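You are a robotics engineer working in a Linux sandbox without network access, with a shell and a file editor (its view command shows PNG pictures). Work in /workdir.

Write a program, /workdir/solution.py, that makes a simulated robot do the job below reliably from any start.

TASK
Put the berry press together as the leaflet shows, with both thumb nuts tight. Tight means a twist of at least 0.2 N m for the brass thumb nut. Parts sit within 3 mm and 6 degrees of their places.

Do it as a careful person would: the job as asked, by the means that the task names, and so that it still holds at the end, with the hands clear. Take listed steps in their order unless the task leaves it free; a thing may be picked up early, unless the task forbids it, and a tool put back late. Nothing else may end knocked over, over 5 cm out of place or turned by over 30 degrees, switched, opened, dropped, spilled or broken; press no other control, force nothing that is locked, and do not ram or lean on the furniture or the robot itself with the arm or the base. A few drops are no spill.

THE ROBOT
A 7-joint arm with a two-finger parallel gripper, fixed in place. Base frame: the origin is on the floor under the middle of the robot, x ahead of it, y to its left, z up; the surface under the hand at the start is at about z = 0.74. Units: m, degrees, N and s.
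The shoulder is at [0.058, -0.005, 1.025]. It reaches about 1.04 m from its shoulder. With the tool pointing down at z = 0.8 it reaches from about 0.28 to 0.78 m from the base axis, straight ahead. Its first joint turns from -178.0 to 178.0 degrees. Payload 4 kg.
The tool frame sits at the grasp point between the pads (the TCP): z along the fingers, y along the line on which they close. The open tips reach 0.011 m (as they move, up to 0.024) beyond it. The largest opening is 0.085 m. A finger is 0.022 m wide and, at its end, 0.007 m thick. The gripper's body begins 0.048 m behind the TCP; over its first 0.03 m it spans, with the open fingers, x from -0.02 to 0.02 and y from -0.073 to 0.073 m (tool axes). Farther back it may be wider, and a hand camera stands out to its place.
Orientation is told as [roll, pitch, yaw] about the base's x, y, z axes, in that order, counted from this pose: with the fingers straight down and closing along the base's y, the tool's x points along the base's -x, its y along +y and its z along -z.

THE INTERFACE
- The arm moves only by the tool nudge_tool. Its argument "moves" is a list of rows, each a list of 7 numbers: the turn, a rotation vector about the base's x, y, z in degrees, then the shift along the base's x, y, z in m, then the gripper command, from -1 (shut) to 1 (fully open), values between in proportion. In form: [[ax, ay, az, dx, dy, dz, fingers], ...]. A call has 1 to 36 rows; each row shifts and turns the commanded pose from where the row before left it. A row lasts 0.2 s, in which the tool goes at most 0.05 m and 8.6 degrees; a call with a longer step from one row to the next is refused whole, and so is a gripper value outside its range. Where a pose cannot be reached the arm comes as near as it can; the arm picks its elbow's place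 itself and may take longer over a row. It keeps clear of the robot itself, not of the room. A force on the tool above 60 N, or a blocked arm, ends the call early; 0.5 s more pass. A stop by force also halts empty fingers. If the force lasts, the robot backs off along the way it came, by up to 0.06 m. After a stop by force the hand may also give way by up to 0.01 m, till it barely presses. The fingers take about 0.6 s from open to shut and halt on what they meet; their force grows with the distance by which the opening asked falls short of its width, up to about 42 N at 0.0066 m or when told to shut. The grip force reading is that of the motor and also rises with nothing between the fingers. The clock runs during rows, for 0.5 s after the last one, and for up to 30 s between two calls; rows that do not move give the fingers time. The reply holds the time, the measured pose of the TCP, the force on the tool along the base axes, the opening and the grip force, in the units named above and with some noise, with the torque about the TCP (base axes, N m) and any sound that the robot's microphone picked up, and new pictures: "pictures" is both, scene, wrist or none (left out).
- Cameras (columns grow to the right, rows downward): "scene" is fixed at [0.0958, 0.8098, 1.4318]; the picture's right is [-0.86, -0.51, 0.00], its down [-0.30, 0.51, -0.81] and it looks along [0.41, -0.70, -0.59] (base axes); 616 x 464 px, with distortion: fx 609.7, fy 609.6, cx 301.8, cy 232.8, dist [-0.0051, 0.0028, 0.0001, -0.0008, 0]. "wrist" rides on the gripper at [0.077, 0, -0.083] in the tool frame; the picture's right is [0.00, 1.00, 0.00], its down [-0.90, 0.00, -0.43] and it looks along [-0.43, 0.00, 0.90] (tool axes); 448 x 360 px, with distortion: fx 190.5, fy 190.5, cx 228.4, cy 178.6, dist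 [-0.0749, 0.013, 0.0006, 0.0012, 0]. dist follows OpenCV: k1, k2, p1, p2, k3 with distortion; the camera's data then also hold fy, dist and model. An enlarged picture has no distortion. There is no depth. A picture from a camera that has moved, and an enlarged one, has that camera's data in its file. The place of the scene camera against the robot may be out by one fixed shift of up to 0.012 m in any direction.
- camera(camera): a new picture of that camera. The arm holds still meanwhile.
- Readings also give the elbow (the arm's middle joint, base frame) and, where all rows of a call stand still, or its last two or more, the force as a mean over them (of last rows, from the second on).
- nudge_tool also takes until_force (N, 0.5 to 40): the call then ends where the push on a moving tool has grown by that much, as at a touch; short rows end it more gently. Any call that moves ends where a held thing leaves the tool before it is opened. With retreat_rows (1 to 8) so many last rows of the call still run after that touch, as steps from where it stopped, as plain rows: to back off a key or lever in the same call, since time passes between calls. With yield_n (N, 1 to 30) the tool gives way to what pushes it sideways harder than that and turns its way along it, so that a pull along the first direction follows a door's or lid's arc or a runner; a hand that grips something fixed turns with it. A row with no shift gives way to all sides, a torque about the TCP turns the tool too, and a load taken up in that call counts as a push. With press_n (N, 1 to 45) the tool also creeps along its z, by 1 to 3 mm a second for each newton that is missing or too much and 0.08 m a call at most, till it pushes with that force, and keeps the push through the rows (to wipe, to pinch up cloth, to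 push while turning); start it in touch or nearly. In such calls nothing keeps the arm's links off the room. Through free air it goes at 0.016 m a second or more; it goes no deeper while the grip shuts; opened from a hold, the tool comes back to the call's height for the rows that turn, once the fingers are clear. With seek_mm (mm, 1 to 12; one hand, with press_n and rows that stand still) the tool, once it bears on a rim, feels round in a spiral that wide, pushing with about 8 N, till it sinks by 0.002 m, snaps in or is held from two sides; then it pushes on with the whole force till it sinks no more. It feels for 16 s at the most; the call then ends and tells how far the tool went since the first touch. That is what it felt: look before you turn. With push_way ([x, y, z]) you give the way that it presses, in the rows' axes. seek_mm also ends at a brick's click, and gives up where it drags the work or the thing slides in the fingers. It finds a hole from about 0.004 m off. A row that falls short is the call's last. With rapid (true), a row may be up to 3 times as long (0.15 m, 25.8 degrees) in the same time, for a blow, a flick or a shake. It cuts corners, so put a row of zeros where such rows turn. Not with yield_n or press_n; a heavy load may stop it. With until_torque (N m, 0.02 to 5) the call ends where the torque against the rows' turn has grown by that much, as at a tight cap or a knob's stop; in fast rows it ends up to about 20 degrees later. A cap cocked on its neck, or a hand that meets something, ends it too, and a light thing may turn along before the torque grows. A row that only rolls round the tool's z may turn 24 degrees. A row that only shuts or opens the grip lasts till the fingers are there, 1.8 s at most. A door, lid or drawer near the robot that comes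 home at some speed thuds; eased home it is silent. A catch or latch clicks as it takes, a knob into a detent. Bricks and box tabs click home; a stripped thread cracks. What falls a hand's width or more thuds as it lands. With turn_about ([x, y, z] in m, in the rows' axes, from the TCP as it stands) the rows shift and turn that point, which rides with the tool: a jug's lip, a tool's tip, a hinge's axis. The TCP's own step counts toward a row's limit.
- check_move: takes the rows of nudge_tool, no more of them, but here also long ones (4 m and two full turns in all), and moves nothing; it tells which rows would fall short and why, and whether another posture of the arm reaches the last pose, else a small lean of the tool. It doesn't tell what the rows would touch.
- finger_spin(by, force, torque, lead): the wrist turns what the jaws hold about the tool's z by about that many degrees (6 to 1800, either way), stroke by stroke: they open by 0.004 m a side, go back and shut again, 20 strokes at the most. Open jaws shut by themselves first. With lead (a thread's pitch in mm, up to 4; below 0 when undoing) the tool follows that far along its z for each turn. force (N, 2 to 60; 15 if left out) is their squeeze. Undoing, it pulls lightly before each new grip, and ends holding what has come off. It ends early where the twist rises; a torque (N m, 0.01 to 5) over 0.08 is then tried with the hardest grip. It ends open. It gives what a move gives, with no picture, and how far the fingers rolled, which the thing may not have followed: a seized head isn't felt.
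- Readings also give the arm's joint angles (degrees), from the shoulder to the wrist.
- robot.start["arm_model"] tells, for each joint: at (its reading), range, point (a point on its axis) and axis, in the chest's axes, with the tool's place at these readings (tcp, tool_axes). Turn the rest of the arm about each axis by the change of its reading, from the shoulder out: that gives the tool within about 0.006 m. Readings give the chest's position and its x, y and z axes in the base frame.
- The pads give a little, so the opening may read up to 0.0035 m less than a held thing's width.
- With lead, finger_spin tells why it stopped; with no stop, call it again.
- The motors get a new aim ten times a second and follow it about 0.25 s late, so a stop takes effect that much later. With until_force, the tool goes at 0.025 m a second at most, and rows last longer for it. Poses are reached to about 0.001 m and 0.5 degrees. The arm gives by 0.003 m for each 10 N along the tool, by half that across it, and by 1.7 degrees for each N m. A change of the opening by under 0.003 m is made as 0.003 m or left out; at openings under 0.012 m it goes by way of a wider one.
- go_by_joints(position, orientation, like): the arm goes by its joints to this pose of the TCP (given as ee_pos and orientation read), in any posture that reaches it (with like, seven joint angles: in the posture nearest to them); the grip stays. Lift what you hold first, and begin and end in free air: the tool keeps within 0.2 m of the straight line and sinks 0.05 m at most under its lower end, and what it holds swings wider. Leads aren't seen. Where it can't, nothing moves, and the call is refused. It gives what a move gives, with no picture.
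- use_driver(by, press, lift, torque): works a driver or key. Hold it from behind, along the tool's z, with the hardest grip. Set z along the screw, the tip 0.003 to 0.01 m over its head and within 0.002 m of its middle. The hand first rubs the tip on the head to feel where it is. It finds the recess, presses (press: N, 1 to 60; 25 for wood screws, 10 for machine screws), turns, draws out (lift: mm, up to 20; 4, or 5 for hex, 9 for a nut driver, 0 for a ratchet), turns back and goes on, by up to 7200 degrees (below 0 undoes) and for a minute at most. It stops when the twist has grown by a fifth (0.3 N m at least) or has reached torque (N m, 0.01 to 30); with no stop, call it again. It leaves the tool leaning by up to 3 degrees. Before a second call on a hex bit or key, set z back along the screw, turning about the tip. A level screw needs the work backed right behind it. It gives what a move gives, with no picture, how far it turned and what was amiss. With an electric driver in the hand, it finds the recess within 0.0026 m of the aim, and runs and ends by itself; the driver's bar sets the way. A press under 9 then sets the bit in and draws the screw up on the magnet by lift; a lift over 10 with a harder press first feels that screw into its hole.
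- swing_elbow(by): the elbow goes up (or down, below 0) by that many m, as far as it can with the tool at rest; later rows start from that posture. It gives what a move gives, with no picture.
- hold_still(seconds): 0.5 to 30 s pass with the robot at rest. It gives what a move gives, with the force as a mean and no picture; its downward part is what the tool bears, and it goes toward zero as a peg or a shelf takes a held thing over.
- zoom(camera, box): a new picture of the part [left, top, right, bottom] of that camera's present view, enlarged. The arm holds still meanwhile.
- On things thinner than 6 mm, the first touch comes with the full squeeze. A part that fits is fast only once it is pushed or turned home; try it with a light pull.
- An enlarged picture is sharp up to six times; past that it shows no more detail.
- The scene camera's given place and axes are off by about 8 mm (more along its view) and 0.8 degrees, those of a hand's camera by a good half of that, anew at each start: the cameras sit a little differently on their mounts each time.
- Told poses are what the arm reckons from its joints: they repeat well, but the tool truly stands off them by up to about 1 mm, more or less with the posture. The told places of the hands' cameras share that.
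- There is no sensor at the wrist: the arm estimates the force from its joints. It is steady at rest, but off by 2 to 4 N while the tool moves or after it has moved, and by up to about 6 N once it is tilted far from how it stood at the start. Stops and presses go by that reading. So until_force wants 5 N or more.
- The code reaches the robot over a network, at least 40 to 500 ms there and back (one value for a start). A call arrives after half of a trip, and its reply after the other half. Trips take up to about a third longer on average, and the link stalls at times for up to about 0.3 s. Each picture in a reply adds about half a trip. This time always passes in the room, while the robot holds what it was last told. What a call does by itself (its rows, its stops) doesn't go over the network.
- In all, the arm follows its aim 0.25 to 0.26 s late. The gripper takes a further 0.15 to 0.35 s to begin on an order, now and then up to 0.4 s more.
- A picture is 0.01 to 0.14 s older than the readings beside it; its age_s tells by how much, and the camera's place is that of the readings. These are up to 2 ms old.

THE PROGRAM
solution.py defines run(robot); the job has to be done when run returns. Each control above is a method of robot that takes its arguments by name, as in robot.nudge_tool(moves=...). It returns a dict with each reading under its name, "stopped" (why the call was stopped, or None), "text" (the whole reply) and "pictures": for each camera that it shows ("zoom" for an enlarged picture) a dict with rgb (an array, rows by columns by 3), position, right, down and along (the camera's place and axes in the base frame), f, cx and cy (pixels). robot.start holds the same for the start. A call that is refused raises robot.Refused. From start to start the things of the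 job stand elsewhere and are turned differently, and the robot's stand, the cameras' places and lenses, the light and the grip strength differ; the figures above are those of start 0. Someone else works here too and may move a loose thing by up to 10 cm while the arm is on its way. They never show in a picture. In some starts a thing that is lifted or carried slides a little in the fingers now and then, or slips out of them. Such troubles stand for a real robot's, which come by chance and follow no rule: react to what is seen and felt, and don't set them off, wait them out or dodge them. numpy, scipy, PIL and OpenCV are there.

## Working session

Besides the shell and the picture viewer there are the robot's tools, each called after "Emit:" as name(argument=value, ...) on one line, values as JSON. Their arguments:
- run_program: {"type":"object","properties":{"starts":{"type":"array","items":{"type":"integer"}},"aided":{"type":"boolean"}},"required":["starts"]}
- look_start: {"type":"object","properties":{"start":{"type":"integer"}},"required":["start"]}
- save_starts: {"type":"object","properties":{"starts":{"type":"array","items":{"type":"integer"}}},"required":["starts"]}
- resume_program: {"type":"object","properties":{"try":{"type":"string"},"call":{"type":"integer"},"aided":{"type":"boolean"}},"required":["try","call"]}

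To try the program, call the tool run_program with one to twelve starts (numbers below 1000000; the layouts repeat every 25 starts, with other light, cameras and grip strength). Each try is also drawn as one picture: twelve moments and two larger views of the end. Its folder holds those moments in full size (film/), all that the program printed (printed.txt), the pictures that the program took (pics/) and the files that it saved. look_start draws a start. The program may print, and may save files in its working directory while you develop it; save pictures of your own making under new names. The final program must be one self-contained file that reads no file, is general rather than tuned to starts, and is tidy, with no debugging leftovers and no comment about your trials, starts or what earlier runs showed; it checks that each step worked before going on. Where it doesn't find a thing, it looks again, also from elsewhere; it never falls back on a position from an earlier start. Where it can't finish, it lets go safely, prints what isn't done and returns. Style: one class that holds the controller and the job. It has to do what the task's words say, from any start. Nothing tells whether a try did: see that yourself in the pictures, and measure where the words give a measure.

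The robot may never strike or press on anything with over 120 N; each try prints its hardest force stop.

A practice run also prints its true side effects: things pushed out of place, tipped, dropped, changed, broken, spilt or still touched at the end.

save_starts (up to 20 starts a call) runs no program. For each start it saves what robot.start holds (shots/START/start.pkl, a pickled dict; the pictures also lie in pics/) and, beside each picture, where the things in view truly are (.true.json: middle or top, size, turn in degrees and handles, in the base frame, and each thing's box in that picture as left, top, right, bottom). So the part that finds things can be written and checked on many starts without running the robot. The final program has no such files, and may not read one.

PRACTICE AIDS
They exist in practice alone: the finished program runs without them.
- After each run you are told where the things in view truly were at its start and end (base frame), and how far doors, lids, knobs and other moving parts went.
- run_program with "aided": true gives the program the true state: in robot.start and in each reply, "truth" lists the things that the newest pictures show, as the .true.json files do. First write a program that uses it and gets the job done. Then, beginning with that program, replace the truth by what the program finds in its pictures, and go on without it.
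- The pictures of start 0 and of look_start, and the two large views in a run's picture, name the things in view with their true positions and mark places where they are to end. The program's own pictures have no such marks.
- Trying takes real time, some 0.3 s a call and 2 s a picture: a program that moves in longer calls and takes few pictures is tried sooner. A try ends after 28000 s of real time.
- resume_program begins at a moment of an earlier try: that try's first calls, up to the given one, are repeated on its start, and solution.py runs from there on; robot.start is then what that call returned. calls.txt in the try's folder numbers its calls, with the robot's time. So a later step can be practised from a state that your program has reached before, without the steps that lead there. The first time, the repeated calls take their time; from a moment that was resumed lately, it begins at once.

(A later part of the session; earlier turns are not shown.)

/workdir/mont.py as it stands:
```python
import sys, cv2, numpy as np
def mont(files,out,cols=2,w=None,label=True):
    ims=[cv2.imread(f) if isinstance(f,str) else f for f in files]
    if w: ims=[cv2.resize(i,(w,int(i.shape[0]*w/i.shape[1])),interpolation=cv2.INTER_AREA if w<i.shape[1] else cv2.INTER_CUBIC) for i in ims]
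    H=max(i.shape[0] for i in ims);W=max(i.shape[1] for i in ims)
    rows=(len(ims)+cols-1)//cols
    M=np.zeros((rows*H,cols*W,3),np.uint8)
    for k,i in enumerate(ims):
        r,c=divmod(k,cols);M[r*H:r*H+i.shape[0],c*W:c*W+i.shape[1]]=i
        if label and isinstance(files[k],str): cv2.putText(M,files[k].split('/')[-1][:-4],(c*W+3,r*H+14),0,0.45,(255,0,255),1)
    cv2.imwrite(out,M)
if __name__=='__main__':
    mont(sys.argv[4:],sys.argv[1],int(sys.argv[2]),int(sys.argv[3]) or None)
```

Emit:
run_program(starts=[1,2,3])

```text
start 1: the program ran to its end; ended at 2321 s after 1098 calls; force stops 0; side effects: none; picture: runs/016_start1/film.png
truly, at the start (base frame, m): press pan middle [0.433, -0.5, 0.824], turned -139.0 degrees; oak stave middle [0.643, -0.349, 0.79], turned -100.0 degrees; oak stave middle [0.578, -0.171, 0.79], turned 128.0 degrees; oak stave middle [0.518, -0.194, 0.79], turned 5.0 degrees; oak stave middle [0.661, -0.289, 0.79], turned -72.0 degrees; oak stave middle [0.672, -0.159, 0.79], turned 59.0 degrees; oak stave middle [0.585, -0.534, 0.79], turned -90.0 degrees; oak stave middle [0.713, -0.265, 0.79], turned 48.0 degrees; oak stave middle [0.281, -0.435, 0.79], turned 121.0 degrees; steel hoop middle [0.223, -0.689, 0.748], turned 127.0 degrees; wooden plunger middle [0.41, -0.266, 0.791], turned -142.0 degrees; crossbar middle [0.359, -0.824, 0.769], turned 114.0 degrees; brass thumb nut middle [0.097, -0.65, 0.747], turned -144.0 degrees; brass thumb nut middle [0.239, -0.841, 0.747], turned 116.0 degrees
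truly, at the end (base frame, m): press pan middle [0.433, -0.5, 0.824], turned -139.0 degrees; oak stave middle [0.479, -0.473, 0.804], turned -50.0 degrees; oak stave middle [0.492, -0.512, 0.804], turned 86.0 degrees; oak stave middle [0.435, -0.56, 0.804], turned -4.0 degrees; oak stave middle [0.399, -0.542, 0.804], turned 131.0 degrees; oak stave middle [0.443, -0.455, 0.804], turned -4.0 degrees; oak stave middle [0.405, -0.467, 0.804], turned -140.0 degrees; oak stave middle [0.386, -0.503, 0.804], turned -94.0 degrees; oak stave middle [0.474, -0.547, 0.804], turned 41.0 degrees; steel hoop middle [0.439, -0.507, 0.844], turned -139.0 degrees; wooden plunger middle [0.438, -0.507, 0.829], turned -166.0 degrees; crossbar middle [0.439, -0.508, 0.915], turned 41.0 degrees; brass thumb nut middle [0.097, -0.65, 0.747], turned -144.0 degrees; brass thumb nut middle [0.239, -0.841, 0.747], turned 116.0 degrees
[215] Setback: the crossbar has shifted in the fingers.
[269] Setback: the crossbar does not go home.
[347] Setback: no crossbar was found.
[422] Setback: no crossbar was found.
[497] Setback: no crossbar was found.
[572] Setback: no crossbar was found.
[647] Setback: no crossbar was found.
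[722] Setback: no crossbar was found.
[797] Setback: no crossbar was found.
[872] Setback: no crossbar was found.
[947] Setback: no crossbar was found.
[1022] Setback: no crossbar was found.
[1097] Setback: no crossbar was found.
[1098] Not fitted: crossbar, nut, nut.
[1098] sim 2321s real 2817s cpu 1123s

start 2: the program ran to its end; ended at 979 s after 285 calls; force stops 0; side effects: none; picture: runs/016_start2/film.png
truly, at the start (base frame, m): press pan middle [0.605, -0.03, 0.824], turned -89.0 degrees; oak stave middle [0.732, 0.081, 0.79], turned -45.0 degrees; oak stave middle [0.49, 0.203, 0.79], turned 79.0 degrees; oak stave middle [0.536, 0.061, 0.757], turned 88.0 degrees; oak stave middle [0.707, 0.298, 0.79], turned -130.0 degrees; oak stave middle [0.492, 0.379, 0.79], turned 102.0 degrees; oak stave middle [0.471, 0.156, 0.79], turned 163.0 degrees; oak stave middle [0.425, 0.088, 0.79], turned 119.0 degrees; oak stave middle [0.665, 0.319, 0.79], turned 93.0 degrees; steel hoop middle [0.457, -0.263, 0.748], turned 152.0 degrees; wooden plunger middle [0.719, 0.186, 0.791], turned 23.0 degrees; crossbar middle [0.728, -0.368, 0.769], turned -53.0 degrees; brass thumb nut middle [0.413, -0.419, 0.747], turned -44.0 degrees; brass thumb nut middle [0.685, -0.516, 0.747], turned -116.0 degrees; stave stand middle [0.572, 0.239, 0.752], turned -94.0 degrees
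truly, at the end (base frame, m): press pan middle [0.605, -0.03, 0.824], turned -89.0 degrees; oak stave middle [0.616, -0.083, 0.804], turned -179.0 degrees; oak stave middle [0.667, -0.028, 0.804], turned -89.0 degrees; oak stave middle [0.562, -0.03, 0.804], turned 91.0 degrees; oak stave middle [0.576, 0.007, 0.804], turned -134.0 degrees; oak stave middle [0.578, -0.068, 0.804], turned -44.0 degrees; oak stave middle [0.652, -0.066, 0.804], turned -134.0 degrees; oak stave middle [0.613, 0.024, 0.804], turned -178.0 degrees; oak stave middle [0.651, 0.009, 0.804], turned -44.0 degrees; steel hoop middle [0.615, -0.03, 0.844], turned -89.0 degrees; wooden plunger middle [0.614, -0.029, 0.829], turned 4.0 degrees; crossbar middle [0.615, -0.029, 0.915], turned -89.0 degrees; brass thumb nut middle [0.617, -0.121, 0.907], turned -24.0 degrees; brass thumb nut middle [0.613, 0.063, 0.907], turned -97.0 degrees; stave stand middle [0.572, 0.239, 0.752], turned -94.0 degrees; press leaflet middle [0.918, -0.004, 0.873], turned -86.0 degrees
[285] The press is together and both nuts are tight.
[285] sim 979s real 1466s cpu 51s

start 3: the program ran to its end; ended at 2627 s after 1154 calls; force stops 0; side effects: none; picture: runs/016_start3/film.png
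truly, at the start (base frame, m): press pan middle [0.679, -0.126, 0.824], turned -4.0 degrees; oak stave middle [0.474, 0.257, 0.79], turned -169.0 degrees; oak stave middle [0.645, 0.264, 0.79], turned -101.0 degrees; oak stave middle [0.471, 0.212, 0.79], turned -144.0 degrees; oak stave middle [0.426, -0.042, 0.79], turned 111.0 degrees; oak stave middle [0.482, 0.129, 0.79], turned -86.0 degrees; oak stave middle [0.504, -0.067, 0.79], turned -13.0 degrees; oak stave middle [0.459, -0.148, 0.79], turned -54.0 degrees; oak stave middle [0.445, 0.086, 0.79], turned 178.0 degrees; steel hoop middle [0.422, -0.319, 0.748], turned -160.0 degrees; wooden plunger middle [0.695, 0.08, 0.791], turned 62.0 degrees; crossbar middle [0.732, -0.413, 0.769], turned -64.0 degrees; brass thumb nut middle [0.525, -0.466, 0.747], turned -45.0 degrees; brass thumb nut middle [0.534, -0.534, 0.747], turned -92.0 degrees
truly, at the end (base frame, m): press pan middle [0.645, -0.123, 0.824], turned -5.0 degrees; oak stave middle [0.612, -0.074, 0.804], turned -140.0 degrees; oak stave middle [0.651, -0.061, 0.804], turned 175.0 degrees; oak stave middle [0.606, -0.148, 0.804], turned -50.0 degrees; oak stave middle [0.699, -0.119, 0.804], turned 85.0 degrees; oak stave middle [0.642, -0.166, 0.804], turned 175.0 degrees; oak stave middle [0.593, -0.11, 0.804], turned -95.0 degrees; oak stave middle [0.681, -0.154, 0.804], turned 40.0 degrees; oak stave middle [0.687, -0.08, 0.804], turned 130.0 degrees; steel hoop middle [0.646, -0.115, 0.844], turned 175.0 degrees; wooden plunger middle [0.646, -0.115, 0.829], turned 74.0 degrees; crossbar middle [0.646, -0.114, 0.915], turned -5.0 degrees; brass thumb nut middle [0.738, -0.122, 0.907], turned -23.0 degrees; brass thumb nut middle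 [0.738, -0.122, 0.922], turned -35.0 degrees
[223] Setback: the plunger does not go home.
[302] Setback: the nut did not come tight.
[400] Setback: the nut does not go home.
[478] Setback: no nut was found.
[553] Setback: no nut was found.
[628] Setback: no nut was found.
[703] Setback: no nut was found.
[778] Setback: no nut was found.
[853] Setback: no nut was found.
[928] Setback: no nut was found.
[1003] Setback: no nut was found.
[1078] Setback: no nut was found.
[1153] Setback: no nut was found.
[1154] Not fitted: nut, nut.
[1154] sim 2627s real 3249s cpu 871s
```

```bash
cd /workdir && sed -n '/take crossbar/,$p' runs/016_start1/log.txt | cut -c1-220 | head -70
```

```text
[208 t=363] take crossbar (359.2,-823.2,739.7 r[0.0, -0.0, 114.3]) w25 tilt30 roll-0 q7 7 gap9 hold [13.  0. 31.]
[213 t=373]    seen (0.2,0.0,0.2 r[0.0, 0.0, 0.1]) score 0.49 width 26.0 F 22.7
[213 t=373] insert (0.0,0.0,146.0 r[0.0, 0.0, 0.0])
[215 t=381]    load (1.1,0.5,-1.2 r[-0.6, -4.2, -0.2]) 0.50 
[215 t=381]    press (0.2,-0.1,-0.4 r[0.0, 0.0, -0.1]) 0.53
[215 t=381] PRINT Setback: the crossbar has shifted in the fingers.
[215 t=381] clear_off
[217 t=388]    nudge_tool STOP stopped in row 6: the force on the tool changed by as much as was asked; the commanded pose now lies on the row's line, as far along as the tool got F [-0.8, -2.5, -4.4] T [0.36, -0.36, -0.
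[240 t=418] survey 6 lens [0.2 2.1 4.5] table 0.7398 pan[439, -506, 824]L0/0.48 lea[671, -702, 869]L0/0.58 sta[586, -261, 752]L0/0.55 cro[221, -517, 769]L0/0.55 nut[97, -649, 747]L0/0.67 nut[239, -840, 746]L0/0.65
[240 t=418] take crossbar (220.8,-516.7,739.8 r[0.0, -0.0, 59.9]) w25 tilt0 roll0 q7 -47 gap9 hold [ 0.  0. 27.]
[245 t=440]    seen (-0.4,0.6,0.1 r[-0.0, -0.0, 0.1]) score 0.57 width 26.0 F 22.4
[245 t=440] insert (0.0,0.0,146.0 r[0.0, 0.0, 0.0])
[247 t=446]    load (-0.1,0.7,-0.3 r[-0.2, -2.1, 0.0]) 0.53 
[247 t=446]    press (-0.7,-0.3,-0.3 r[-0.0, 0.0, -0.2]) 0.48
[249 t=448]    load (0.4,0.3,0.5 r[-0.0, -0.0, 0.1]) 0.55 
[249 t=448]    press (-0.3,0.4,0.2 r[0.0, 0.0, 0.2]) 0.49
[250 t=449]    at (0.2,0.8,31.4 r[0.0, -0.1, 0.0]) F [-2.2, 2.4, -3.6]
[251 t=450]    at (0.3,-0.0,25.8 r[-0.1, 0.3, 0.0]) F [-1.5, 0.7, -3.1]
[252 t=451]    at (-0.0,-0.2,18.8 r[0.2, -0.3, 0.0]) F [0.2, 2.1, -2.3]
[253 t=453]    at (0.3,-0.3,4.8 r[-0.0, -0.6, 0.0]) F [-2.3, 0.0, -0.6]
[254 t=454]    at (0.4,-0.3,4.6 r[-0.1, -0.5, 0.0]) F [-3.8, 2.3, 9.5]
[255 t=455]    OFF (0.7,-0.2,7.5 r[-0.2, 0.2, 0.3]) [-42.1, 51.5, 27.9, 48.6, -19.3, 83.7, -77.2]
[256 t=455]    load (0.4,-0.3,-0.1 r[0.0, -2.1, 0.4]) 0.53 
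[256 t=455]    press (0.0,-0.3,-0.1 r[0.0, 0.0, -0.1]) 0.49
[257 t=456]    at (0.4,-0.3,30.0 r[0.1, 0.1, 0.1]) F [-1.8, 0.1, -3.8]
[258 t=457]    at (0.2,0.7,26.7 r[0.1, -0.0, 0.1]) F [-2.1, -0.4, -4.5]
[259 t=458]    at (0.2,0.3,18.7 r[-0.3, 0.1, -0.0]) F [-2.0, 2.8, -4.2]
[260 t=460]    at (0.1,-0.1,5.0 r[-0.4, -0.4, 0.1]) F [-1.0, 2.7, -2.2]
[261 t=461]    at (-0.0,-0.0,4.8 r[-0.6, -0.2, 0.1]) F [-2.1, 3.7, 7.0]
[262 t=462]    OFF (-0.7,-0.7,7.0 r[-0.5, -0.0, 0.0]) [-40.8, 51.9, 28.7, 48.0, -18.1, 84.1, -78.4]
[263 t=462]    load (0.1,0.2,-0.1 r[-0.4, -1.3, -0.0]) 0.52 
[263 t=462]    press (-0.1,0.1,0.0 r[0.0, 0.0, -0.0]) 0.47
[264 t=463]    at (-0.2,0.4,29.1 r[-0.0, 0.2, -0.0]) F [-1.2, 0.8, -3.4]
[265 t=465]    at (-0.1,-0.2,27.1 r[-0.0, 0.1, 0.2]) F [-1.0, 2.0, -2.8]
[266 t=466]    at (0.4,-0.4,19.3 r[0.2, -0.2, 0.2]) F [-1.8, 3.4, -3.0]
[267 t=468]    at (0.1,-0.2,5.9 r[-0.0, -0.3, -0.0]) F [-1.6, 3.6, -1.6]
[268 t=469]    at (0.1,-0.0,4.8 r[-0.1, -0.2, -0.0]) F [-3.2, 4.2, 7.4]
[269 t=470]    OFF (-0.8,0.4,8.1 r[-0.1, 0.1, 0.0]) [-39.8, 51.8, 29.4, 48.8, -17.1, 83.3, -79.0]
[269 t=470] PRINT Setback: the crossbar does not go home.
[269 t=470] clear_off
[270 t=470]    nudge_tool STOP stopped in row 8: the force on the tool changed by as much as was asked; the commanded pose now lies on the row's line, as far along as the tool got F [-1.7, 1.3, -2.0] T [0.11, -0.41, 0.03
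[347 t=612] survey 5 lens [0.2 2.1 4.5] table 0.7398 pan[439, -506, 824]L0/0.43 lea[675, -705, 873]L0/0.68 sta[586, -261, 752]L0/0.54 nut[239, -840, 746]L0/0.63 nut[97, -649, 747]L0/0.63
[347 t=612] PRINT Setback: no crossbar was found.
[347 t=612] clear_off
[422 t=778] survey 5 lens [0.2 2.1 4.5] table 0.7398 pan[439, -506, 824]L0/0.43 lea[671, -702, 870]L0/0.56 sta[586, -261, 752]L0/0.54 nut[97, -649, 747]L0/0.64 nut[239, -840, 746]L0/0.62
[422 t=778] PRINT Setback: no crossbar was found.
[422 t=778] clear_off
[497 t=946] survey 5 lens [0.2 2.1 4.5] table 0.7398 pan[439, -506, 824]L0/0.43 lea[674, -705, 873]L0/0.69 sta[586, -261, 752]L0/0.54 nut[239, -840, 746]L0/0.61 nut[97, -649, 747]L0/0.63
[497 t=946] PRINT Setback: no crossbar was found.
[497 t=946] clear_off
[572 t=1120] survey 5 lens [0.2 2.1 4.5] table 0.7398 pan[439, -506, 824]L0/0.43 lea[671, -702, 869]L0/0.56 sta[586, -261, 752]L0/0.54 nut[239, -840, 746]L0/0.61 nut[97, -649, 747]L0/0.63
[572 t=1120] PRINT Setback: no crossbar was found.
[572 t=1120] clear_off
[647 t=1287] survey 5 lens [0.2 2.1 4.5] table 0.7398 pan[439, -506, 824]L0/0.43 lea[675, -705, 873]L0/0.68 sta[586, -261, 752]L0/0.54 nut[97, -649, 747]L0/0.63 nut[239, -840, 746]L0/0.61
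[647 t=1287] PRINT Setback: no crossbar was found.
[647 t=1287] clear_off
[722 t=1452] survey 5 lens [0.2 2.1 4.5] table 0.7398 pan[440, -506, 824]L0/0.43 lea[671, -702, 870]L0/0.56 sta[586, -261, 752]L0/0.54 nut[239, -840, 746]L0/0.63 nut[97, -649, 747]L0/0.63
[722 t=1452] PRINT Setback: no crossbar was found.
[722 t=1452] clear_off
[797 t=1621] survey 5 lens [0.2 2.1 4.5] table 0.7398 pan[439, -506, 824]L0/0.43 lea[675, -704, 873]L0/0.67 sta[586, -261, 752]L0/0.54 nut[239, -840, 747]L0/0.62 nut[97, -649, 747]L0/0.63
[797 t=1621] PRINT Setback: no crossbar was found.
[797 t=1621] clear_off
[872 t=1786] survey 5 lens [0.2 2.1 4.5] table 0.7398 pan[439, -506, 824]L0/0.42 lea[675, -705, 873]L0/0.68 sta[586, -261, 752]L0/0.54 nut[239, -840, 747]L0/0.62 nut[97, -649, 747]L0/0.63
[872 t=1786] PRINT Setback: no crossbar was found.
[872 t=1786] clear_off
[947 t=1955] survey 5 lens [0.2 2.1 4.5] table 0.7398 pan[439, -506, 824]L0/0.43 lea[674, -704, 873]L0/0.68 sta[586, -261, 752]L0/0.54 nut[239, -840, 746]L0/0.63 nut[97, -649, 747]L0/0.63
[947 t=1955] PRINT Setback: no crossbar was found.
[947 t=1955] clear_off
[1022 t=2123] survey 5 lens [0.2 2.1 4.5] table 0.7398 pan[439, -506, 824]L0/0.43 lea[675, -705, 873]L0/0.68 sta[586, -261, 752]L0/0.54 nut[239, -840, 746]L0/0.63 nut[97, -649, 747]L0/0.64
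[1022 t=2123] PRINT Setback: no crossbar was found.
```

```bash
cd /workdir && sed -n '/take hoop/,$p' runs/016_start3/log.txt | cut -c1-220 | head -130
```

```text
[177 t=316] take hoop (422.3,-318.0,740.1 r[0.0, -0.0, 19.8]) w12 tilt0 roll-0 q7 -25 gap9 hold [  0. -72.  27.]
[182 t=326]    seen (-0.6,-0.8,0.9 r[0.1, -0.0, 0.1]) score 0.64 width 12.1 F 26.9
[182 t=326] insert (0.0,0.0,96.0 r[0.0, 0.0, 0.0])
[184 t=332]    load (0.2,1.3,-6.7 r[-3.5, 0.0, 0.0]) 0.66 
[184 t=332]    press (0.1,-0.7,-0.1 r[0.0, 0.0, 0.1]) 0.65
[186 t=334]    load (0.1,0.5,-0.4 r[0.1, 0.0, -0.1]) 0.67 
[186 t=334]    press (-0.2,0.2,0.2 r[0.0, 0.0, -0.0]) 0.63
[187 t=335]    at (0.3,-0.3,25.8 r[0.2, -0.1, -0.2]) F [0.7, 1.7, -0.4]
[188 t=336]    at (-0.3,0.6,21.6 r[0.0, -0.1, 0.3]) F [0.9, 1.2, 0.0]
[189 t=337]    at (0.0,-0.1,13.7 r[-0.2, 0.0, -0.2]) F [1.1, 1.7, 0.0]
[190 t=338]    at (0.6,-0.2,4.0 r[-0.2, 0.0, -0.2]) F [1.6, 1.3, 0.1]
[191 t=340]    at (0.5,0.4,-2.5 r[-0.2, 0.0, -0.2]) F [2.2, 1.6, -0.9]
[194 t=342]    press (-0.1,-0.2,-0.3 r[0.0, 0.0, -0.0]) 0.64
[194 t=342] confirm hoop (0.2,-1.5,0.1 r[0.4, 0.1, -0.1]) 0.60
[194 t=342] take plunger (695.0,81.7,740.1 r[0.0, -0.0, 21.1]) w23 tilt0 roll-0 q7 14 gap9 hold [ 0.  0. 96.]
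[199 t=352]    seen (0.1,-0.2,0.8 r[-0.0, 0.0, 0.4]) score 0.70 width 22.3 F 26.4
[199 t=352] insert (0.0,0.0,38.0 r[0.0, 0.0, 0.0])
[201 t=357]    load (-0.3,0.0,-0.9 r[-0.5, 0.2, -0.0]) 0.67 
[201 t=357]    press (-0.1,-0.0,-0.6 r[0.0, 0.0, 0.0]) 0.60
[203 t=359]    load (0.2,0.3,0.2 r[-0.0, 0.0, 0.0]) 0.70 
[203 t=359]    press (0.2,0.3,0.1 r[0.0, 0.0, -0.1]) 0.59
[204 t=360]    at (-0.4,0.2,83.6 r[0.1, 0.1, 0.2]) F [1.9, 1.4, -0.1]
[205 t=361]    at (0.7,-0.1,79.6 r[-0.2, -0.4, -0.2]) F [1.1, 2.1, 0.4]
[206 t=362]    at (0.1,0.4,72.2 r[0.1, 0.0, -0.2]) F [0.9, 0.7, 0.6]
[207 t=366]    at (0.3,-0.4,3.6 r[0.1, 0.0, -0.2]) F [1.8, 0.1, 1.0]
[208 t=367]    at (0.8,-0.3,1.6 r[-0.2, 0.0, -0.3]) F [0.2, 1.1, 7.5]
[209 t=369]    OFF (-1.3,0.2,4.2 r[0.1, -0.1, -0.3]) [-23.0, 46.0, -26.9, 57.9, 18.7, 79.8, -4.3]
[210 t=369]    load (-0.1,0.0,-0.0 r[0.1, 0.2, -0.0]) 0.69 
[210 t=369]    press (0.0,-0.1,-0.1 r[0.0, 0.0, -0.0]) 0.60
[211 t=370]    at (-0.3,0.8,81.8 r[0.3, 0.3, 0.3]) F [0.6, 1.0, -0.8]
[212 t=371]    at (1.3,-0.5,80.8 r[-0.1, -0.1, -0.2]) F [0.6, 0.2, -0.3]
[213 t=373]    at (-0.2,-0.5,72.0 r[-0.0, -0.1, -0.2]) F [1.7, 1.4, 1.0]
[214 t=376]    at (-0.8,0.1,3.3 r[-0.0, -0.1, -0.2]) F [1.3, 0.7, 1.1]
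[215 t=377]    at (-0.4,-0.0,1.5 r[-0.2, -0.0, -0.3]) F [-0.7, 0.8, 9.1]
[216 t=380]    OFF (0.6,0.2,4.4 r[-0.0, 0.2, -0.2]) [-23.0, 45.8, -26.9, 58.2, 18.9, 79.2, -4.5]
[217 t=380]    load (-1.1,0.0,-0.0 r[0.0, 0.4, 0.0]) 0.69 
[217 t=380]    press (-0.3,-0.0,-0.1 r[0.0, 0.0, 0.0]) 0.59
[218 t=381]    at (-0.9,0.1,82.5 r[0.0, 0.1, 0.2]) F [1.6, 0.4, -1.0]
[219 t=382]    at (-0.6,0.1,79.8 r[0.0, 0.2, -0.3]) F [1.3, 2.3, 0.1]
[220 t=383]    at (1.1,-0.7,72.0 r[-0.3, -0.3, 0.2]) F [1.4, 1.9, -1.4]
[221 t=386]    at (0.9,-0.1,2.7 r[-0.3, -0.2, 0.2]) F [1.6, 0.9, 0.8]
[222 t=387]    at (1.9,-0.2,1.7 r[-0.3, -0.3, 0.3]) F [1.7, 1.9, 7.4]
[223 t=390]    OFF (-1.2,-0.4,4.7 r[0.0, -0.1, 0.2]) [-23.1, 45.6, -27.0, 58.7, 18.9, 78.9, -5.1]
[223 t=390] PRINT Setback: the plunger does not go home.
[223 t=390] clear_off
[224 t=396]    OFF (-1.3,-0.4,5.5 r[0.0, -0.2, 0.4]) [-45.6, 35.6, -27.9, 101.6, 20.7, 47.7, 7.7]
[225 t=396]    nudge_tool STOP stopped in row 5: the force on the tool changed by as much as was asked; the commanded pose now lies on the row's line, as far along as the tool got F [1.0, 1.3, 0.6] T [-0.38, 0.29, 0.04] 
[248 t=424] survey 7 lens [ 0.8 -0.4  5.6] table 0.7402 pan[646, -113, 825]L0/0.57 lea[940, -29, 871]L0/0.66 sta[550, 180, 752]L0/0.60 plu[462, -200, 791]L0/0.64 cro[733, -412, 769]L0/0.62 nut[526, -465, 748]L0/0.64 nut[
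[248 t=424] take plunger (461.6,-199.9,740.8 r[0.0, -0.0, 21.0]) w23 tilt0 roll-0 q7 -12 gap9 hold [ 0.  0. 96.]
[253 t=444]    seen (-0.1,-0.5,0.4 r[0.0, 0.1, 0.2]) score 0.72 width 22.3 F 26.8
[253 t=444] insert (0.0,0.0,38.0 r[0.0, 0.0, 60.0])
[255 t=451]    load (0.7,-0.4,-0.2 r[-0.1, 0.3, -0.0]) 0.66 
[255 t=451]    press (-0.3,-0.1,-0.4 r[-0.0, -0.0, -0.1]) 0.58
[257 t=452]    load (0.3,-0.0,0.2 r[-0.0, 0.1, -0.0]) 0.69 
[257 t=452]    press (0.1,0.1,0.0 r[0.0, 0.0, -0.1]) 0.59
[258 t=454]    at (0.6,-0.0,83.2 r[0.1, 0.1, 0.2]) F [1.6, 0.9, 1.2]
[259 t=454]    at (-0.1,0.1,80.4 r[0.0, -0.4, -0.2]) F [1.8, 1.7, -0.4]
[260 t=456]    at (-0.2,-0.9,72.0 r[-0.4, 0.2, 0.3]) F [1.7, 0.5, 1.3]
[261 t=459]    at (-0.5,-0.5,3.0 r[-0.3, 0.2, 0.3]) F [1.7, 0.9, 0.9]
[262 t=460]    at (-0.2,-1.4,1.3 r[-0.4, 0.2, 0.2]) F [1.4, -0.3, 9.1]
[265 t=464]    press (-0.1,-0.1,0.0 r[0.0, 0.0, 0.1]) 0.61
[265 t=464] confirm plunger (0.1,-0.7,0.8 r[-0.0, -0.0, 0.1]) 0.72
[265 t=464] take crossbar (732.8,-411.9,739.9 r[0.0, -0.0, 115.6]) w25 tilt15 roll0 q7 -39 gap9 hold [ 6.  0. 29.]
[270 t=473]    seen (0.0,0.4,0.4 r[-0.0, -0.0, 0.0]) score 0.63 width 25.9 F 26.3
[270 t=473] insert (0.0,0.0,146.0 r[0.0, 0.0, 180.0])
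[272 t=480]    load (-1.2,-0.6,-0.4 r[0.4, -0.1, 0.2]) 0.60 
[272 t=480]    press (0.3,0.2,-0.0 r[0.0, 0.0, -0.1]) 0.56
[274 t=482]    load (-0.1,0.0,1.1 r[-0.3, -0.7, -0.2]) 0.61 
[274 t=482]    press (-0.0,-0.4,-0.1 r[0.0, 0.0, 0.2]) 0.56
[275 t=483]    at (0.1,0.7,30.3 r[0.2, 0.3, -0.2]) F [1.2, 0.5, -3.6]
[276 t=484]    at (0.5,-0.3,27.1 r[-0.0, -0.2, -0.1]) F [1.0, 0.8, -2.6]
[277 t=485]    at (-0.4,0.1,19.0 r[0.2, 0.2, -0.1]) F [1.8, 0.8, -3.2]
[278 t=487]    at (-1.1,0.2,3.6 r[0.2, 0.2, -0.1]) F [1.5, 0.8, -2.9]
[279 t=488]    at (-1.0,0.3,1.3 r[0.2, 0.2, -0.1]) F [0.4, 1.2, 5.1]
[282 t=491]    press (-0.2,0.3,-0.2 r[0.0, 0.0, -0.1]) 0.65
[282 t=491] confirm crossbar (0.6,-0.3,0.6 r[0.1, 0.1, -0.0]) 0.63
[282 t=491] take nut (525.9,-465.2,740.4 r[0.0, -0.0, 52.3]) w27 tilt0 roll-0 q7 7 gap9 hold [ 0.  0. 27.]
[287 t=501]    seen (-0.1,0.3,0.3 r[0.0, 0.0, 0.5]) score 0.40 width 28.1 F 27.3
[287 t=501] insert (92.0,0.0,160.0 r[0.0, 0.0, 90.0])
[289 t=508]    load (0.8,-0.3,0.1 r[-0.2, -0.1, -0.0]) 0.75 
[289 t=508]    press (0.0,-0.2,0.7 r[0.0, 0.0, -0.0]) 0.60
[291 t=510]    load (0.2,-0.2,-0.1 r[-0.1, -0.1, 0.0]) 0.75 
[291 t=510]    press (-0.0,0.1,0.0 r[0.0, 0.0, -0.0]) 0.60
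[292 t=512]    at (0.2,-0.6,17.2 r[0.2, -0.2, -0.4]) F [2.1, 0.8, 1.2]
[293 t=512]    at (-0.0,1.2,13.2 r[0.2, 0.6, 0.1]) F [2.8, 2.1, 0.1]
[294 t=514]    at (0.2,-0.3,7.9 r[-0.1, -0.3, 0.0]) F [-0.7, 2.2, 3.3]
[295 t=514]    finger_spin STOP None F [1.7, 1.5, 0.2] T [-0.29, 0.36, -0.04] w 0.0416 z 0.9334 720.0
[296 t=573]    finger_spin STOP None F [1.0, 0.9, 0.5] T [-0.47, 0.18, -0.2] w 0.0416 z 0.931 720.0
[297 t=633]    finger_spin STOP None F [0.8, 0.3, 0.0] T [-0.17, 0.25, -0.12] w 0.0416 z 0.9292 720.0
[298 t=692]    finger_spin STOP None F [2.7, 1.9, 1.8] T [-0.52, 0.48, -0.23] w 0.0412 z 0.93 701.0
[299 t=761]    finger_spin STOP None F [1.3, -0.1, 0.4] T [-0.36, 0.22, -0.16] w 0.0419 z 0.9303 491.0
[300 t=840]    finger_spin STOP None F [1.6, 0.9, -0.3] T [-0.34, 0.41, -0.1] w 0.0416 z 0.9316 459.0
[302 t=910] PRINT Setback: the nut did not come tight.
[302 t=910] clear_off
[377 t=1034] survey 4 lens [ 0.8 -0.4  5.6] table 0.7402 pan[646, -113, 842]L0/0.56 lea[940, -29, 871]L0/0.66 sta[550, 180, 752]L0/0.60 nut[535, -533, 747]L0/0.61
[377 t=1034] take nut (534.7,-533.2,740.0 r[0.0, 0.0, -49.4]) w27 tilt0 roll-0 q7 -1 gap9 hold [ 0.  0. 27.]
[382 t=1075]    seen (-0.4,-0.1,0.2 r[0.0, 0.0, -5.4]) score 0.42 width 28.1 F 27.1
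[382 t=1075] insert (92.0,0.0,160.0 r[0.0, 0.0, 0.0])
[384 t=1084]    load (0.7,0.5,0.6 r[0.0, -0.4, 0.1]) 0.75 
[384 t=1084]    press (-0.3,-0.1,0.1 r[-0.0, 0.0, 0.1]) 0.60
[386 t=1085]    load (0.2,0.1,0.1 r[-0.1, -0.3, 0.0]) 0.76 
[386 t=1085]    press (0.2,0.1,0.0 r[0.0, 0.0, -0.0]) 0.63
[387 t=1087]    at (-0.6,-0.3,15.7 r[-0.3, 0.0, -0.0]) F [0.5, 1.1, 0.4]
[388 t=1088]    at (-0.5,0.2,15.5 r[0.3, 0.0, 0.1]) F [2.4, 0.1, 1.5]
[389 t=1088]    nudge_tool STOP stopped in row 4: the force on the tool changed by as much as was asked; the commanded pose now lies on the row's line, as far along as the tool got F [1.8, 0.8, 2.5] T [-0.2, 0.18, 0.03] 
[389 t=1090]    at (0.7,0.3,13.1 r[-0.0, -0.3, -0.0]) F [1.8, 0.8, 2.5]
[391 t=1092]    load (-1.0,0.1,1.6 r[-0.1, 0.2, 0.0]) 0.74 
[391 t=1092]    press (-0.2,0.1,-0.1 r[0.0, 0.0, 0.0]) 0.62
[392 t=1093]    at (-0.3,0.4,16.9 r[-0.1, -0.1, 0.5]) F [1.3, 1.7, -0.3]
[393 t=1094]    at (0.7,0.2,14.6 r[-0.1, -0.2, -0.0]) F [1.4, 1.3, 1.7]
[394 t=1094]    nudge_tool STOP stopped in row 4: the force on the tool changed by as much as was asked; the commanded pose now lies on the row's line, as far along as the tool got F [0.1, 1.2, 1.1] T [-0.29, 0.19, -0.17
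[394 t=1095]    at (0.1,0.3,14.7 r[0.3, 0.3, -0.0]) F [0.1, 1.2, 1.1]
[396 t=1096]    load (0.3,-0.1,-0.0 r[-0.1, -0.3, 0.0]) 0.74 
[396 t=1096]    press (-0.1,-0.2,-0.5 r[0.0, 0.0, 0.0]) 0.62
[397 t=1097]    at (0.3,-0.4,16.3 r[0.2, -0.0, -0.1]) F [1.8, 0.5, 0.9]
[398 t=1098]    at (-0.7,0.4,15.1 r[-0.3, 0.3, -0.1]) F [0.6, 0.5, 2.7]
[399 t=1098]    nudge_tool STOP stopped in row 4: the force on the tool changed by as much as was asked; the commanded pose now lies on the row's line, as far along as the tool got F [0.3, 0.3, 1.1] T [-0.23, 0.2, 0.06] 
[399 t=1100]    at (-0.8,0.5,14.9 r[-0.1, -0.1, 0.0]) F [0.3, 0.3, 1.1]
[400 t=1101] PRINT Setback: the nut does not go home.
[400 t=1101] clear_off
[401 t=1101]    nudge_tool STOP stopped in row 5: the force on the tool changed by as much as was asked; the commanded pose now lies on the row's line, as far along as the tool got F [1.6, -0.3, 0.9] T [-0.22, 0.33, -0.0
[478 t=1230] survey 3 lens [ 0.8 -0.4  5.6] table 0.7402 pan[646, -113, 842]L0/0.56 lea[940, -29, 872]L0/0.67 sta[550, 180, 752]L0/0.60
[478 t=1230] PRINT Setback: no nut was found.
[478 t=1230] clear_off
[553 t=1386] survey 3 lens [ 0.8 -0.4  5.6] table 0.7402 pan[646, -113, 842]L0/0.56 lea[941, -29, 872]L0/0.66 sta[550, 180, 752]L0/0.59
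[553 t=1386] PRINT Setback: no nut was found.
[553 t=1386] clear_off
[628 t=1538] survey 3 lens [ 0.8 -0.4  5.6] table 0.7402 pan[646, -113, 842]L0/0.56 lea[940, -29, 872]L0/0.66 sta[550, 180, 752]L0/0.59
[628 t=1538] PRINT Setback: no nut was found.
[628 t=1538] clear_off
```

```bash
cd /workdir && python mont.py /tmp/m.jpg 2 800 runs/016_start1/o215_seat.jpg runs/016_start1/o247_seat.jpg runs/016_start1/o256_seat.jpg runs/016_start3/o274_seat.jpg; grep -h "finger_spin\|seen.*F " runs/016_start2/log.txt | cut -c1-200 | tail -12;  grep -h "finger_spin\|seen.*F " runs/015_start0/log.txt | cut -c1-200 | tail -10; grep -h "SOUND\|PRINT\|OFF" runs/016_start2/log.txt | cut -c1-200
```

```text
[238 t=466]    seen (-0.7,0.9,-0.1 r[-0.0, -0.0, -1.3]) score 0.40 width 27.2 F 29.2
[246 t=479]    finger_spin STOP None F [1.2, 0.2, 0.7] T [0.01, 0.07, -0.17] w 0.0416 z 0.9326 720.0
[247 t=529]    finger_spin STOP None F [0.9, 0.6, 0.6] T [-0.01, -0.05, -0.11] w 0.0416 z 0.9313 720.0
[248 t=588]    finger_spin STOP None F [1.2, 0.3, -0.1] T [0.03, 0.1, -0.12] w 0.0416 z 0.9285 720.0
[249 t=647]    finger_spin STOP None F [0.5, -0.3, -0.4] T [0.06, -0.03, -0.19] w 0.042 z 0.9284 540.0
[250 t=721]    finger_spin STOP the twist at the wrist rose to the torque asked for F [1.5, 0.3, 0.2] T [0.1, 0.0, -0.05] w 0.042 z 0.9286 2.0
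[258 t=754]    seen (-1.1,-0.3,0.2 r[0.0, 0.0, 1.5]) score 0.43 width 27.6 F 28.6
[270 t=771]    seen (0.1,-0.1,0.0 r[-0.0, -0.0, -2.5]) score 0.41 width 28.0 F 29.3
[278 t=786]    finger_spin STOP None F [1.4, 0.1, 0.4] T [-0.02, 0.15, -0.13] w 0.0416 z 0.9327 720.0
[279 t=836]    finger_spin STOP None F [1.4, -0.8, -0.3] T [0.08, 0.17, -0.06] w 0.0416 z 0.9317 720.0
[280 t=895]    finger_spin STOP None F [1.9, -0.1, 0.0] T [0.02, 0.11, -0.28] w 0.0416 z 0.9304 720.0
[281 t=954]    finger_spin STOP the twist at the wrist rose to the torque asked for F [1.5, 0.2, 0.2] T [-0.02, 0.13, -0.01] w 0.0416 z 0.9305 2.0
[264 t=487]    seen (-0.7,0.3,-0.1 r[-0.0, 0.0, 2.8]) score 0.41 width 27.5 F 42.3
[272 t=501]    finger_spin STOP None F [1.4, 1.4, 0.0] T [-0.37, 0.22, -0.09] w 0.0415 z 0.9325 720.0
[273 t=560]    finger_spin STOP None F [0.7, 1.0, 0.6] T [-0.38, 0.01, -0.11] w 0.0415 z 0.9304 720.0
[274 t=620]    finger_spin STOP None F [0.7, 1.5, -0.1] T [-0.26, 0.06, -0.17] w 0.0415 z 0.9287 720.0
[275 t=680]    finger_spin STOP the twist at the wrist rose to the torque asked for F [1.3, 0.8, 0.4] T [-0.26, 0.12, -0.1] w 0.0415 z 0.9287 11.0
[283 t=704]    seen (-0.9,-0.8,-0.2 r[-0.0, 0.0, 0.3]) score 0.41 width 27.2 F 41.9
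[291 t=716]    finger_spin STOP None F [1.4, 0.8, 0.5] T [-0.12, 0.17, -0.08] w 0.0415 z 0.9312 720.0
[292 t=766]    finger_spin STOP None F [1.1, 1.0, -0.3] T [-0.17, -0.05, 0.05] w 0.0415 z 0.9296 720.0
[293 t=825]    finger_spin STOP None F [1.0, -0.2, 0.7] T [0.11, 0.06, -0.09] w 0.0415 z 0.9279 720.0
[294 t=884]    finger_spin STOP the twist at the wrist rose to the torque asked for F [3.1, 1.3, 0.1] T [-0.12, 0.3, -0.11] w 0.0415 z 0.9282 11.0
[285 t=979] PRINT The press is together and both nuts are tight.
[285 t=979] PRINT sim 979s real 1466s cpu 51s
```

View /tmp/m.jpg

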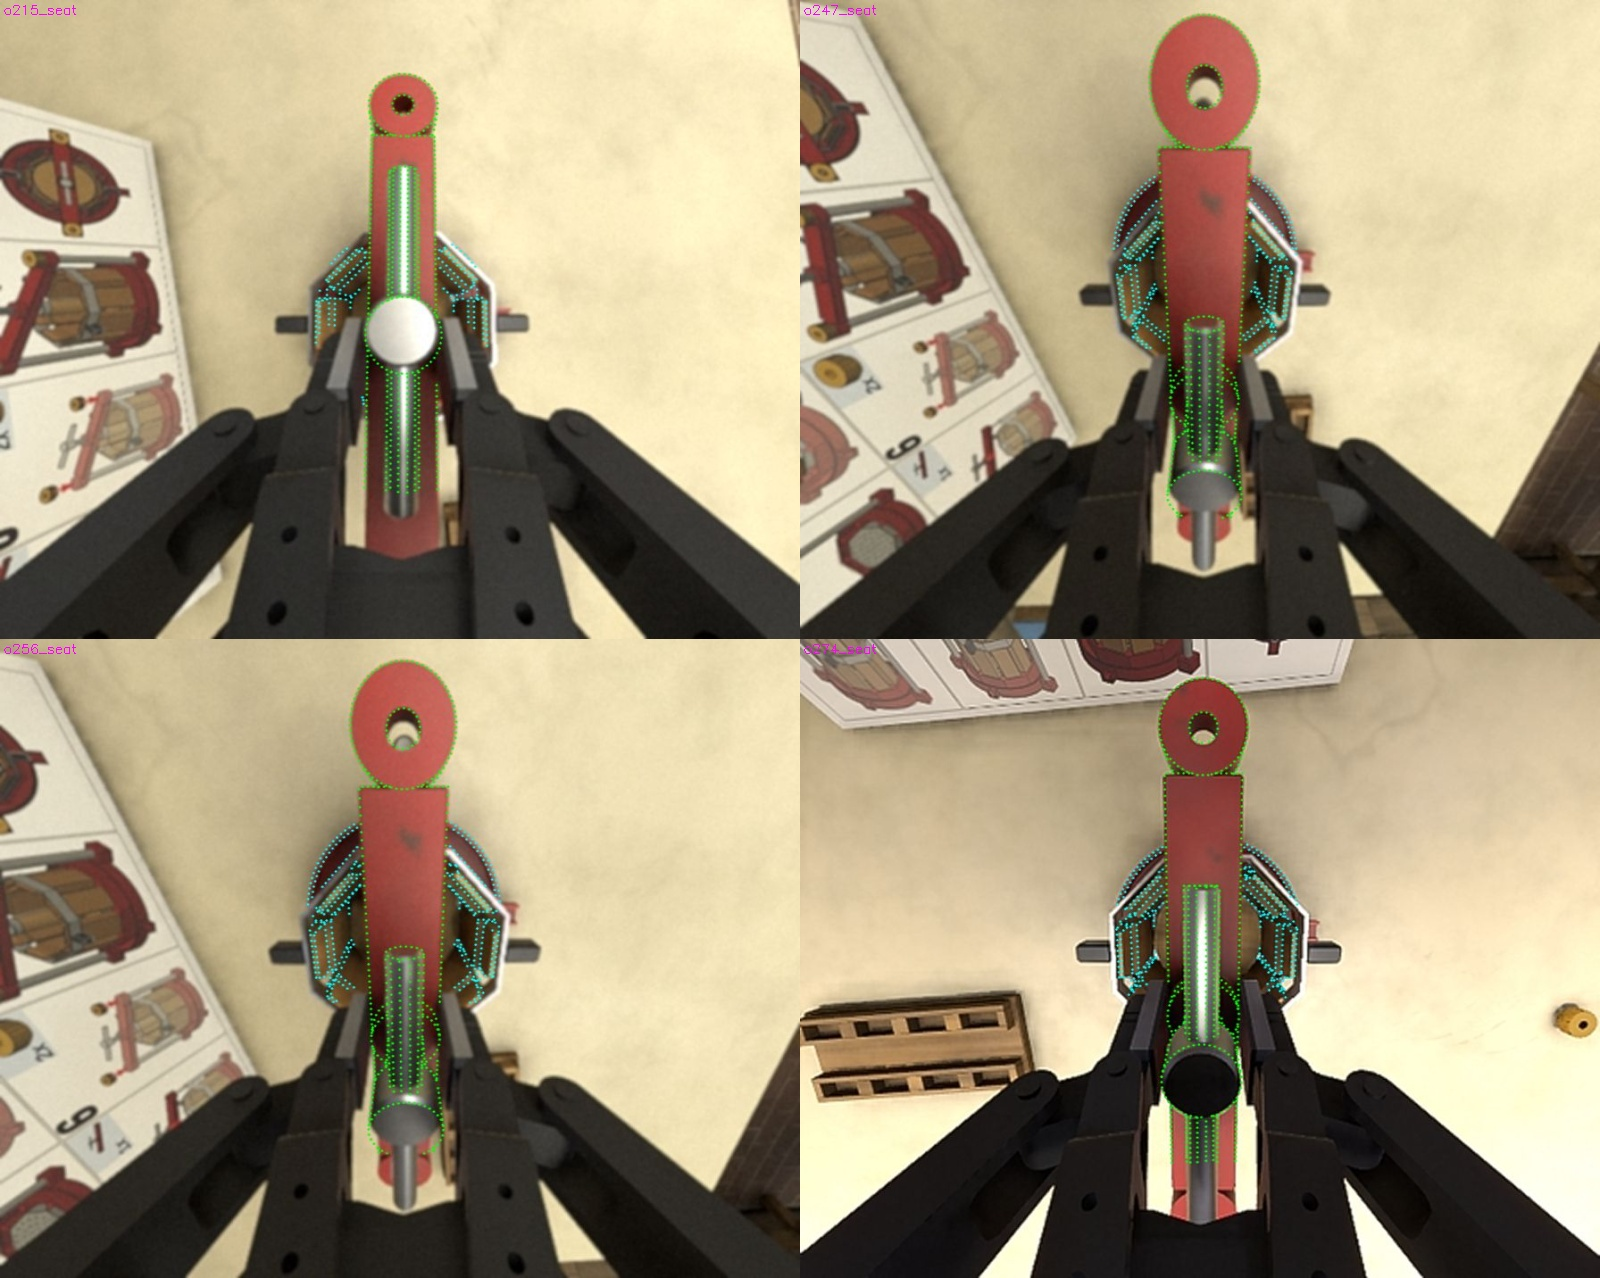

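```bash
cd /workdir && df -h . | tail -1; ls runs/016_start1/pics | head -8; cat runs/016_start1/pics/247*.json; echo; for s in 1 2 3; do echo == $s; grep -h "^\[[0-9]* t=[0-9]*\] take\|   load\|confirm" runs/016_start$s/log.txt | awk '/take/{printf "\n%s %s %s %s ", $4,$(NF-9),$(NF-8),$(NF-7); n=0} /load/{if(n++<1) printf "%s %s %s %s %s", $4,$5,$6,$7,$8} /confirm/{printf " | conf %s", $5}' | cut -c1-150; echo; done
```

```text
/dev/vda        252G  2.1G   80G   3% /
000_scene.json
000_scene.png
000_wrist.json
000_wrist.png
002_wrist.json
002_wrist.png
005_wrist.json
005_wrist.png

== 1

stave tilt0 roll-0 q7 (-1.1,0.5,-3.7 r[-0.0, 0.1, -0.2]) 0.61 | conf (0.1,0.3,0.3
stave tilt0 roll0 q7 (-0.2,-1.3,0.0 r[-0.2, 0.8, -0.1]) 0.64 | conf (-0.4,-0.0,-0.0
stave tilt0 roll0 q7 (-0.6,0.8,-0.1 r[0.2, 0.1, 0.0]) 0.61 | conf (-0.4,0.3,0.3
stave tilt0 roll-0 q7 (0.1,0.6,0.0 r[-0.4, -0.4, 0.0]) 0.59 | conf (-0.0,0.1,0.4
stave tilt0 roll-0 q7 (0.3,0.3,-1.6 r[0.1, -0.4, 0.0]) 0.57 | conf (0.2,0.1,0.5
stave tilt0 roll-0 q7 (-1.7,-0.7,-1.8 r[-0.2, 0.1, 0.1]) 0.60 | conf (-0.5,-0.2,0.0
stave tilt0 roll-0 q7 (-1.1,1.6,0.4 r[0.4, -0.1, -0.1]) 0.60 | conf (0.2,-0.2,0.0
stave tilt15 roll0 q7 (-0.8,0.9,0.4 r[-0.0, 0.1, 0.1]) 0.66 | conf (0.1,0.0,1.0
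hoop tilt0 roll-0 q7 (-0.5,0.5,0.5 r[0.0, 0.1, 0.1]) 0.63 | conf (0.6,0.1,1.2
plunger tilt0 roll-0 q7 (-0.4,0.6,-0.1 r[0.0, 0.4, 0.0]) 0.58 | conf (-0.5,0.5,0.6
crossbar w25 tilt30 roll-0 (1.1,0.5,-1.2 r[-0.6, -4.2, -0.2]) 0.50
crossbar tilt0 roll0 q7 (-0.1,0.7,-0.3 r[-0.2, -2.1, 0.0]) 0.53

== 2

stave tilt0 roll0 q7 (-1.2,0.6,0.5 r[-0.0, 0.5, 0.0]) 0.65 | conf (0.4,-0.1,0.1
stave tilt0 roll-0 q7 (0.4,-1.2,-0.5 r[-0.2, 0.2, 0.1]) 0.66 | conf (0.0,-0.2,0.2
stave tilt0 roll0 q7 (-0.3,-0.7,0.6 r[-0.2, -0.4, -0.1]) 0.62 | conf (-0.5,-0.2,0.2
stave tilt0 roll0 q7 (-0.7,-1.3,-0.1 r[-0.2, 0.1, -0.0]) 0.60 | conf (-0.5,-0.3,0.3
stave tilt0 roll-0 q7 (-1.4,-0.6,-1.0 r[-0.5, -0.0, 0.0]) 0.66 | conf (0.1,-0.1,-0.0
stave tilt0 roll-0 q7 (-1.6,0.2,-0.0 r[-0.0, -0.1, 0.1]) 0.65 | conf (-0.2,-0.2,0.1
stave w14 tilt15 roll-0 (-0.3,0.2,0.5 r[-0.3, 0.2, 0.1]) 0.63 | conf (0.3,-0.0,0.1
stave w14 tilt15 roll0 (0.7,0.8,1.4 r[0.1, -0.6, -0.2]) 0.56
stave tilt60 roll-0 q7 (0.4,-0.4,-1.0 r[-0.7, 0.2, 0.0]) 0.65 | conf (-0.1,0.1,0.3
hoop tilt0 roll0 q7 (-0.6,-2.0,-6.6 r[3.5, 0.0, 0.1]) 0.68 | conf (0.7,2.2,0.2
plunger tilt0 roll0 q7 (0.1,0.2,0.1 r[-0.1, -0.2, -0.1]) 0.64 | conf (-0.5,-0.3,-0.1
crossbar tilt15 roll-0 q7 (-0.6,0.4,0.3 r[-0.5, -0.3, 0.0]) 0.55 | conf (-0.5,0.1,-0.2
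nut tilt0 roll-0 q7 (0.3,-0.3,0.2 r[-0.6, -0.0, -0.0]) 0.71 | conf (0.4,0.3,0.9
nut w27 tilt15 roll-0 (0.1,0.2,0.1 r[0.2, 0.3, -0.0]) 0.73
nut tilt0 roll0 q7 (0.6,-0.1,0.1 r[-0.4, -0.7, 0.0]) 0.74 | conf (0.2,-0.1,1.0

== 3

stave tilt0 roll-0 q7 (0.6,-0.2,0.0 r[-0.0, 0.1, -0.0]) 0.71 | conf (-0.3,0.2,0.1
stave tilt0 roll0 q7 (0.1,-0.6,0.2 r[-0.1, -0.7, -0.1]) 0.66 | conf (0.3,-0.2,-0.0
stave tilt0 roll0 q7 (-1.0,-1.1,-1.3 r[-0.3, -0.0, -0.1]) 0.65 | conf (0.0,-0.1,0.1
stave tilt0 roll-0 q7 (-0.9,0.1,0.0 r[-0.4, 0.2, -0.2]) 0.66 | conf (-0.2,0.0,-0.1
stave tilt0 roll0 q7 (-1.3,0.6,-0.1 r[-0.2, 0.3, -0.1]) 0.65 | conf (0.0,0.2,0.0
stave tilt0 roll0 q7 (-0.6,0.9,-0.0 r[0.0, 0.2, 0.2]) 0.65 | conf (-0.2,-0.2,-0.2
stave w14 tilt15 roll-0 (0.3,-1.1,0.8 r[-0.6, 0.0, -0.2]) 0.69 | conf (0.1,0.2,0.5
stave tilt0 roll-0 q7 (0.2,0.3,-0.1 r[-0.2, 0.0, -0.0]) 0.67 | conf (0.2,0.1,0.4
hoop tilt0 roll-0 q7 (0.2,1.3,-6.7 r[-3.5, 0.0, 0.0]) 0.66 | conf (0.2,-1.5,0.1
plunger tilt0 roll-0 q7 (-0.3,0.0,-0.9 r[-0.5, 0.2, -0.0]) 0.67
plunger tilt0 roll-0 q7 (0.7,-0.4,-0.2 r[-0.1, 0.3, -0.0]) 0.66 | conf (0.1,-0.7,0.8
crossbar tilt15 roll0 q7 (-1.2,-0.6,-0.4 r[0.4, -0.1, 0.2]) 0.60 | conf (0.6,-0.3,0.6
nut tilt0 roll-0 q7 (0.8,-0.3,0.1 r[-0.2, -0.1, -0.0]) 0.75
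nut tilt0 roll-0 q7 (0.7,0.5,0.6 r[0.0, -0.4, 0.1]) 0.75
cat: 'runs/016_start1/pics/247*.json': No such file or directory
```

```bash
cd /workdir && ls runs/016_start1/pics | wc -l; ls runs/016_start1/pics | sed -n 1,60p | grep png | tr '\n' ' '; echo; sed -n '1,6p;244,250p' runs/016_start1/calls.txt | cut -c1-150; cat runs/016_start1/pics/002_wrist.json | head -c 700; ls runs/016_start1/pics | grep png | sed -n '78,92p' | tr '\n' ' '
```

```text
966
000_scene.png 000_wrist.png 002_wrist.png 005_wrist.png 007_wrist.png 009_wrist.png 012_wrist.png 014_wrist.png 016_wrist.png 019_wrist.png 021_wrist.png 023_wrist.png 027_zoom.png 030_zoom.png 032_zoom.png 035_zoom.png 037_zoom.png 040_wrist.png 041_zoom.png 047_zoom.png 050_zoom.png 059_zoom.png 062_wrist.png 063_zoom.png 068_zoom.png 070_zoom.png 080_zoom.png 082_wrist.png 083_zoom.png 088_zoom.png 
1 4.5 s go_by_joints
2 4.5 s camera
3 6.6 s nudge_tool
4 6.8 s camera
5 8.8 s nudge_tool
6 8.8 s camera
244 437.9 s nudge_tool
245 439.8 s nudge_tool
246 446.4 s nudge_tool
247 446.4 s zoom
248 448.1 s nudge_tool
249 448.2 s zoom
250 449.3 s nudge_tool
{"position": [-0.0897, -0.6719, 1.1395], "right": [-0.9756, 0.2193, 0.0015], "down": [0.2098, 0.9313, 0.2977], "along": [0.064, 0.2908, -0.9546], "f": 190.5, "cx": 228.4, "cy": 178.6, "fy": 190.5, "dist": [-0.0749, 0.013, 0.0006, 0.0012, 0], "model": "radial", "age_s": 0.039}1092_wrist.png 1094_wrist.png 1096_wrist.png 1098_wrist.png 109_zoom.png 1100_wrist.png 1102_wrist.png 1104_wrist.png 1107_wrist.png 1109_wrist.png 1111_wrist.png 1113_wrist.png 1115_wrist.png 1117_wrist.png 1119_wrist.png 
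```

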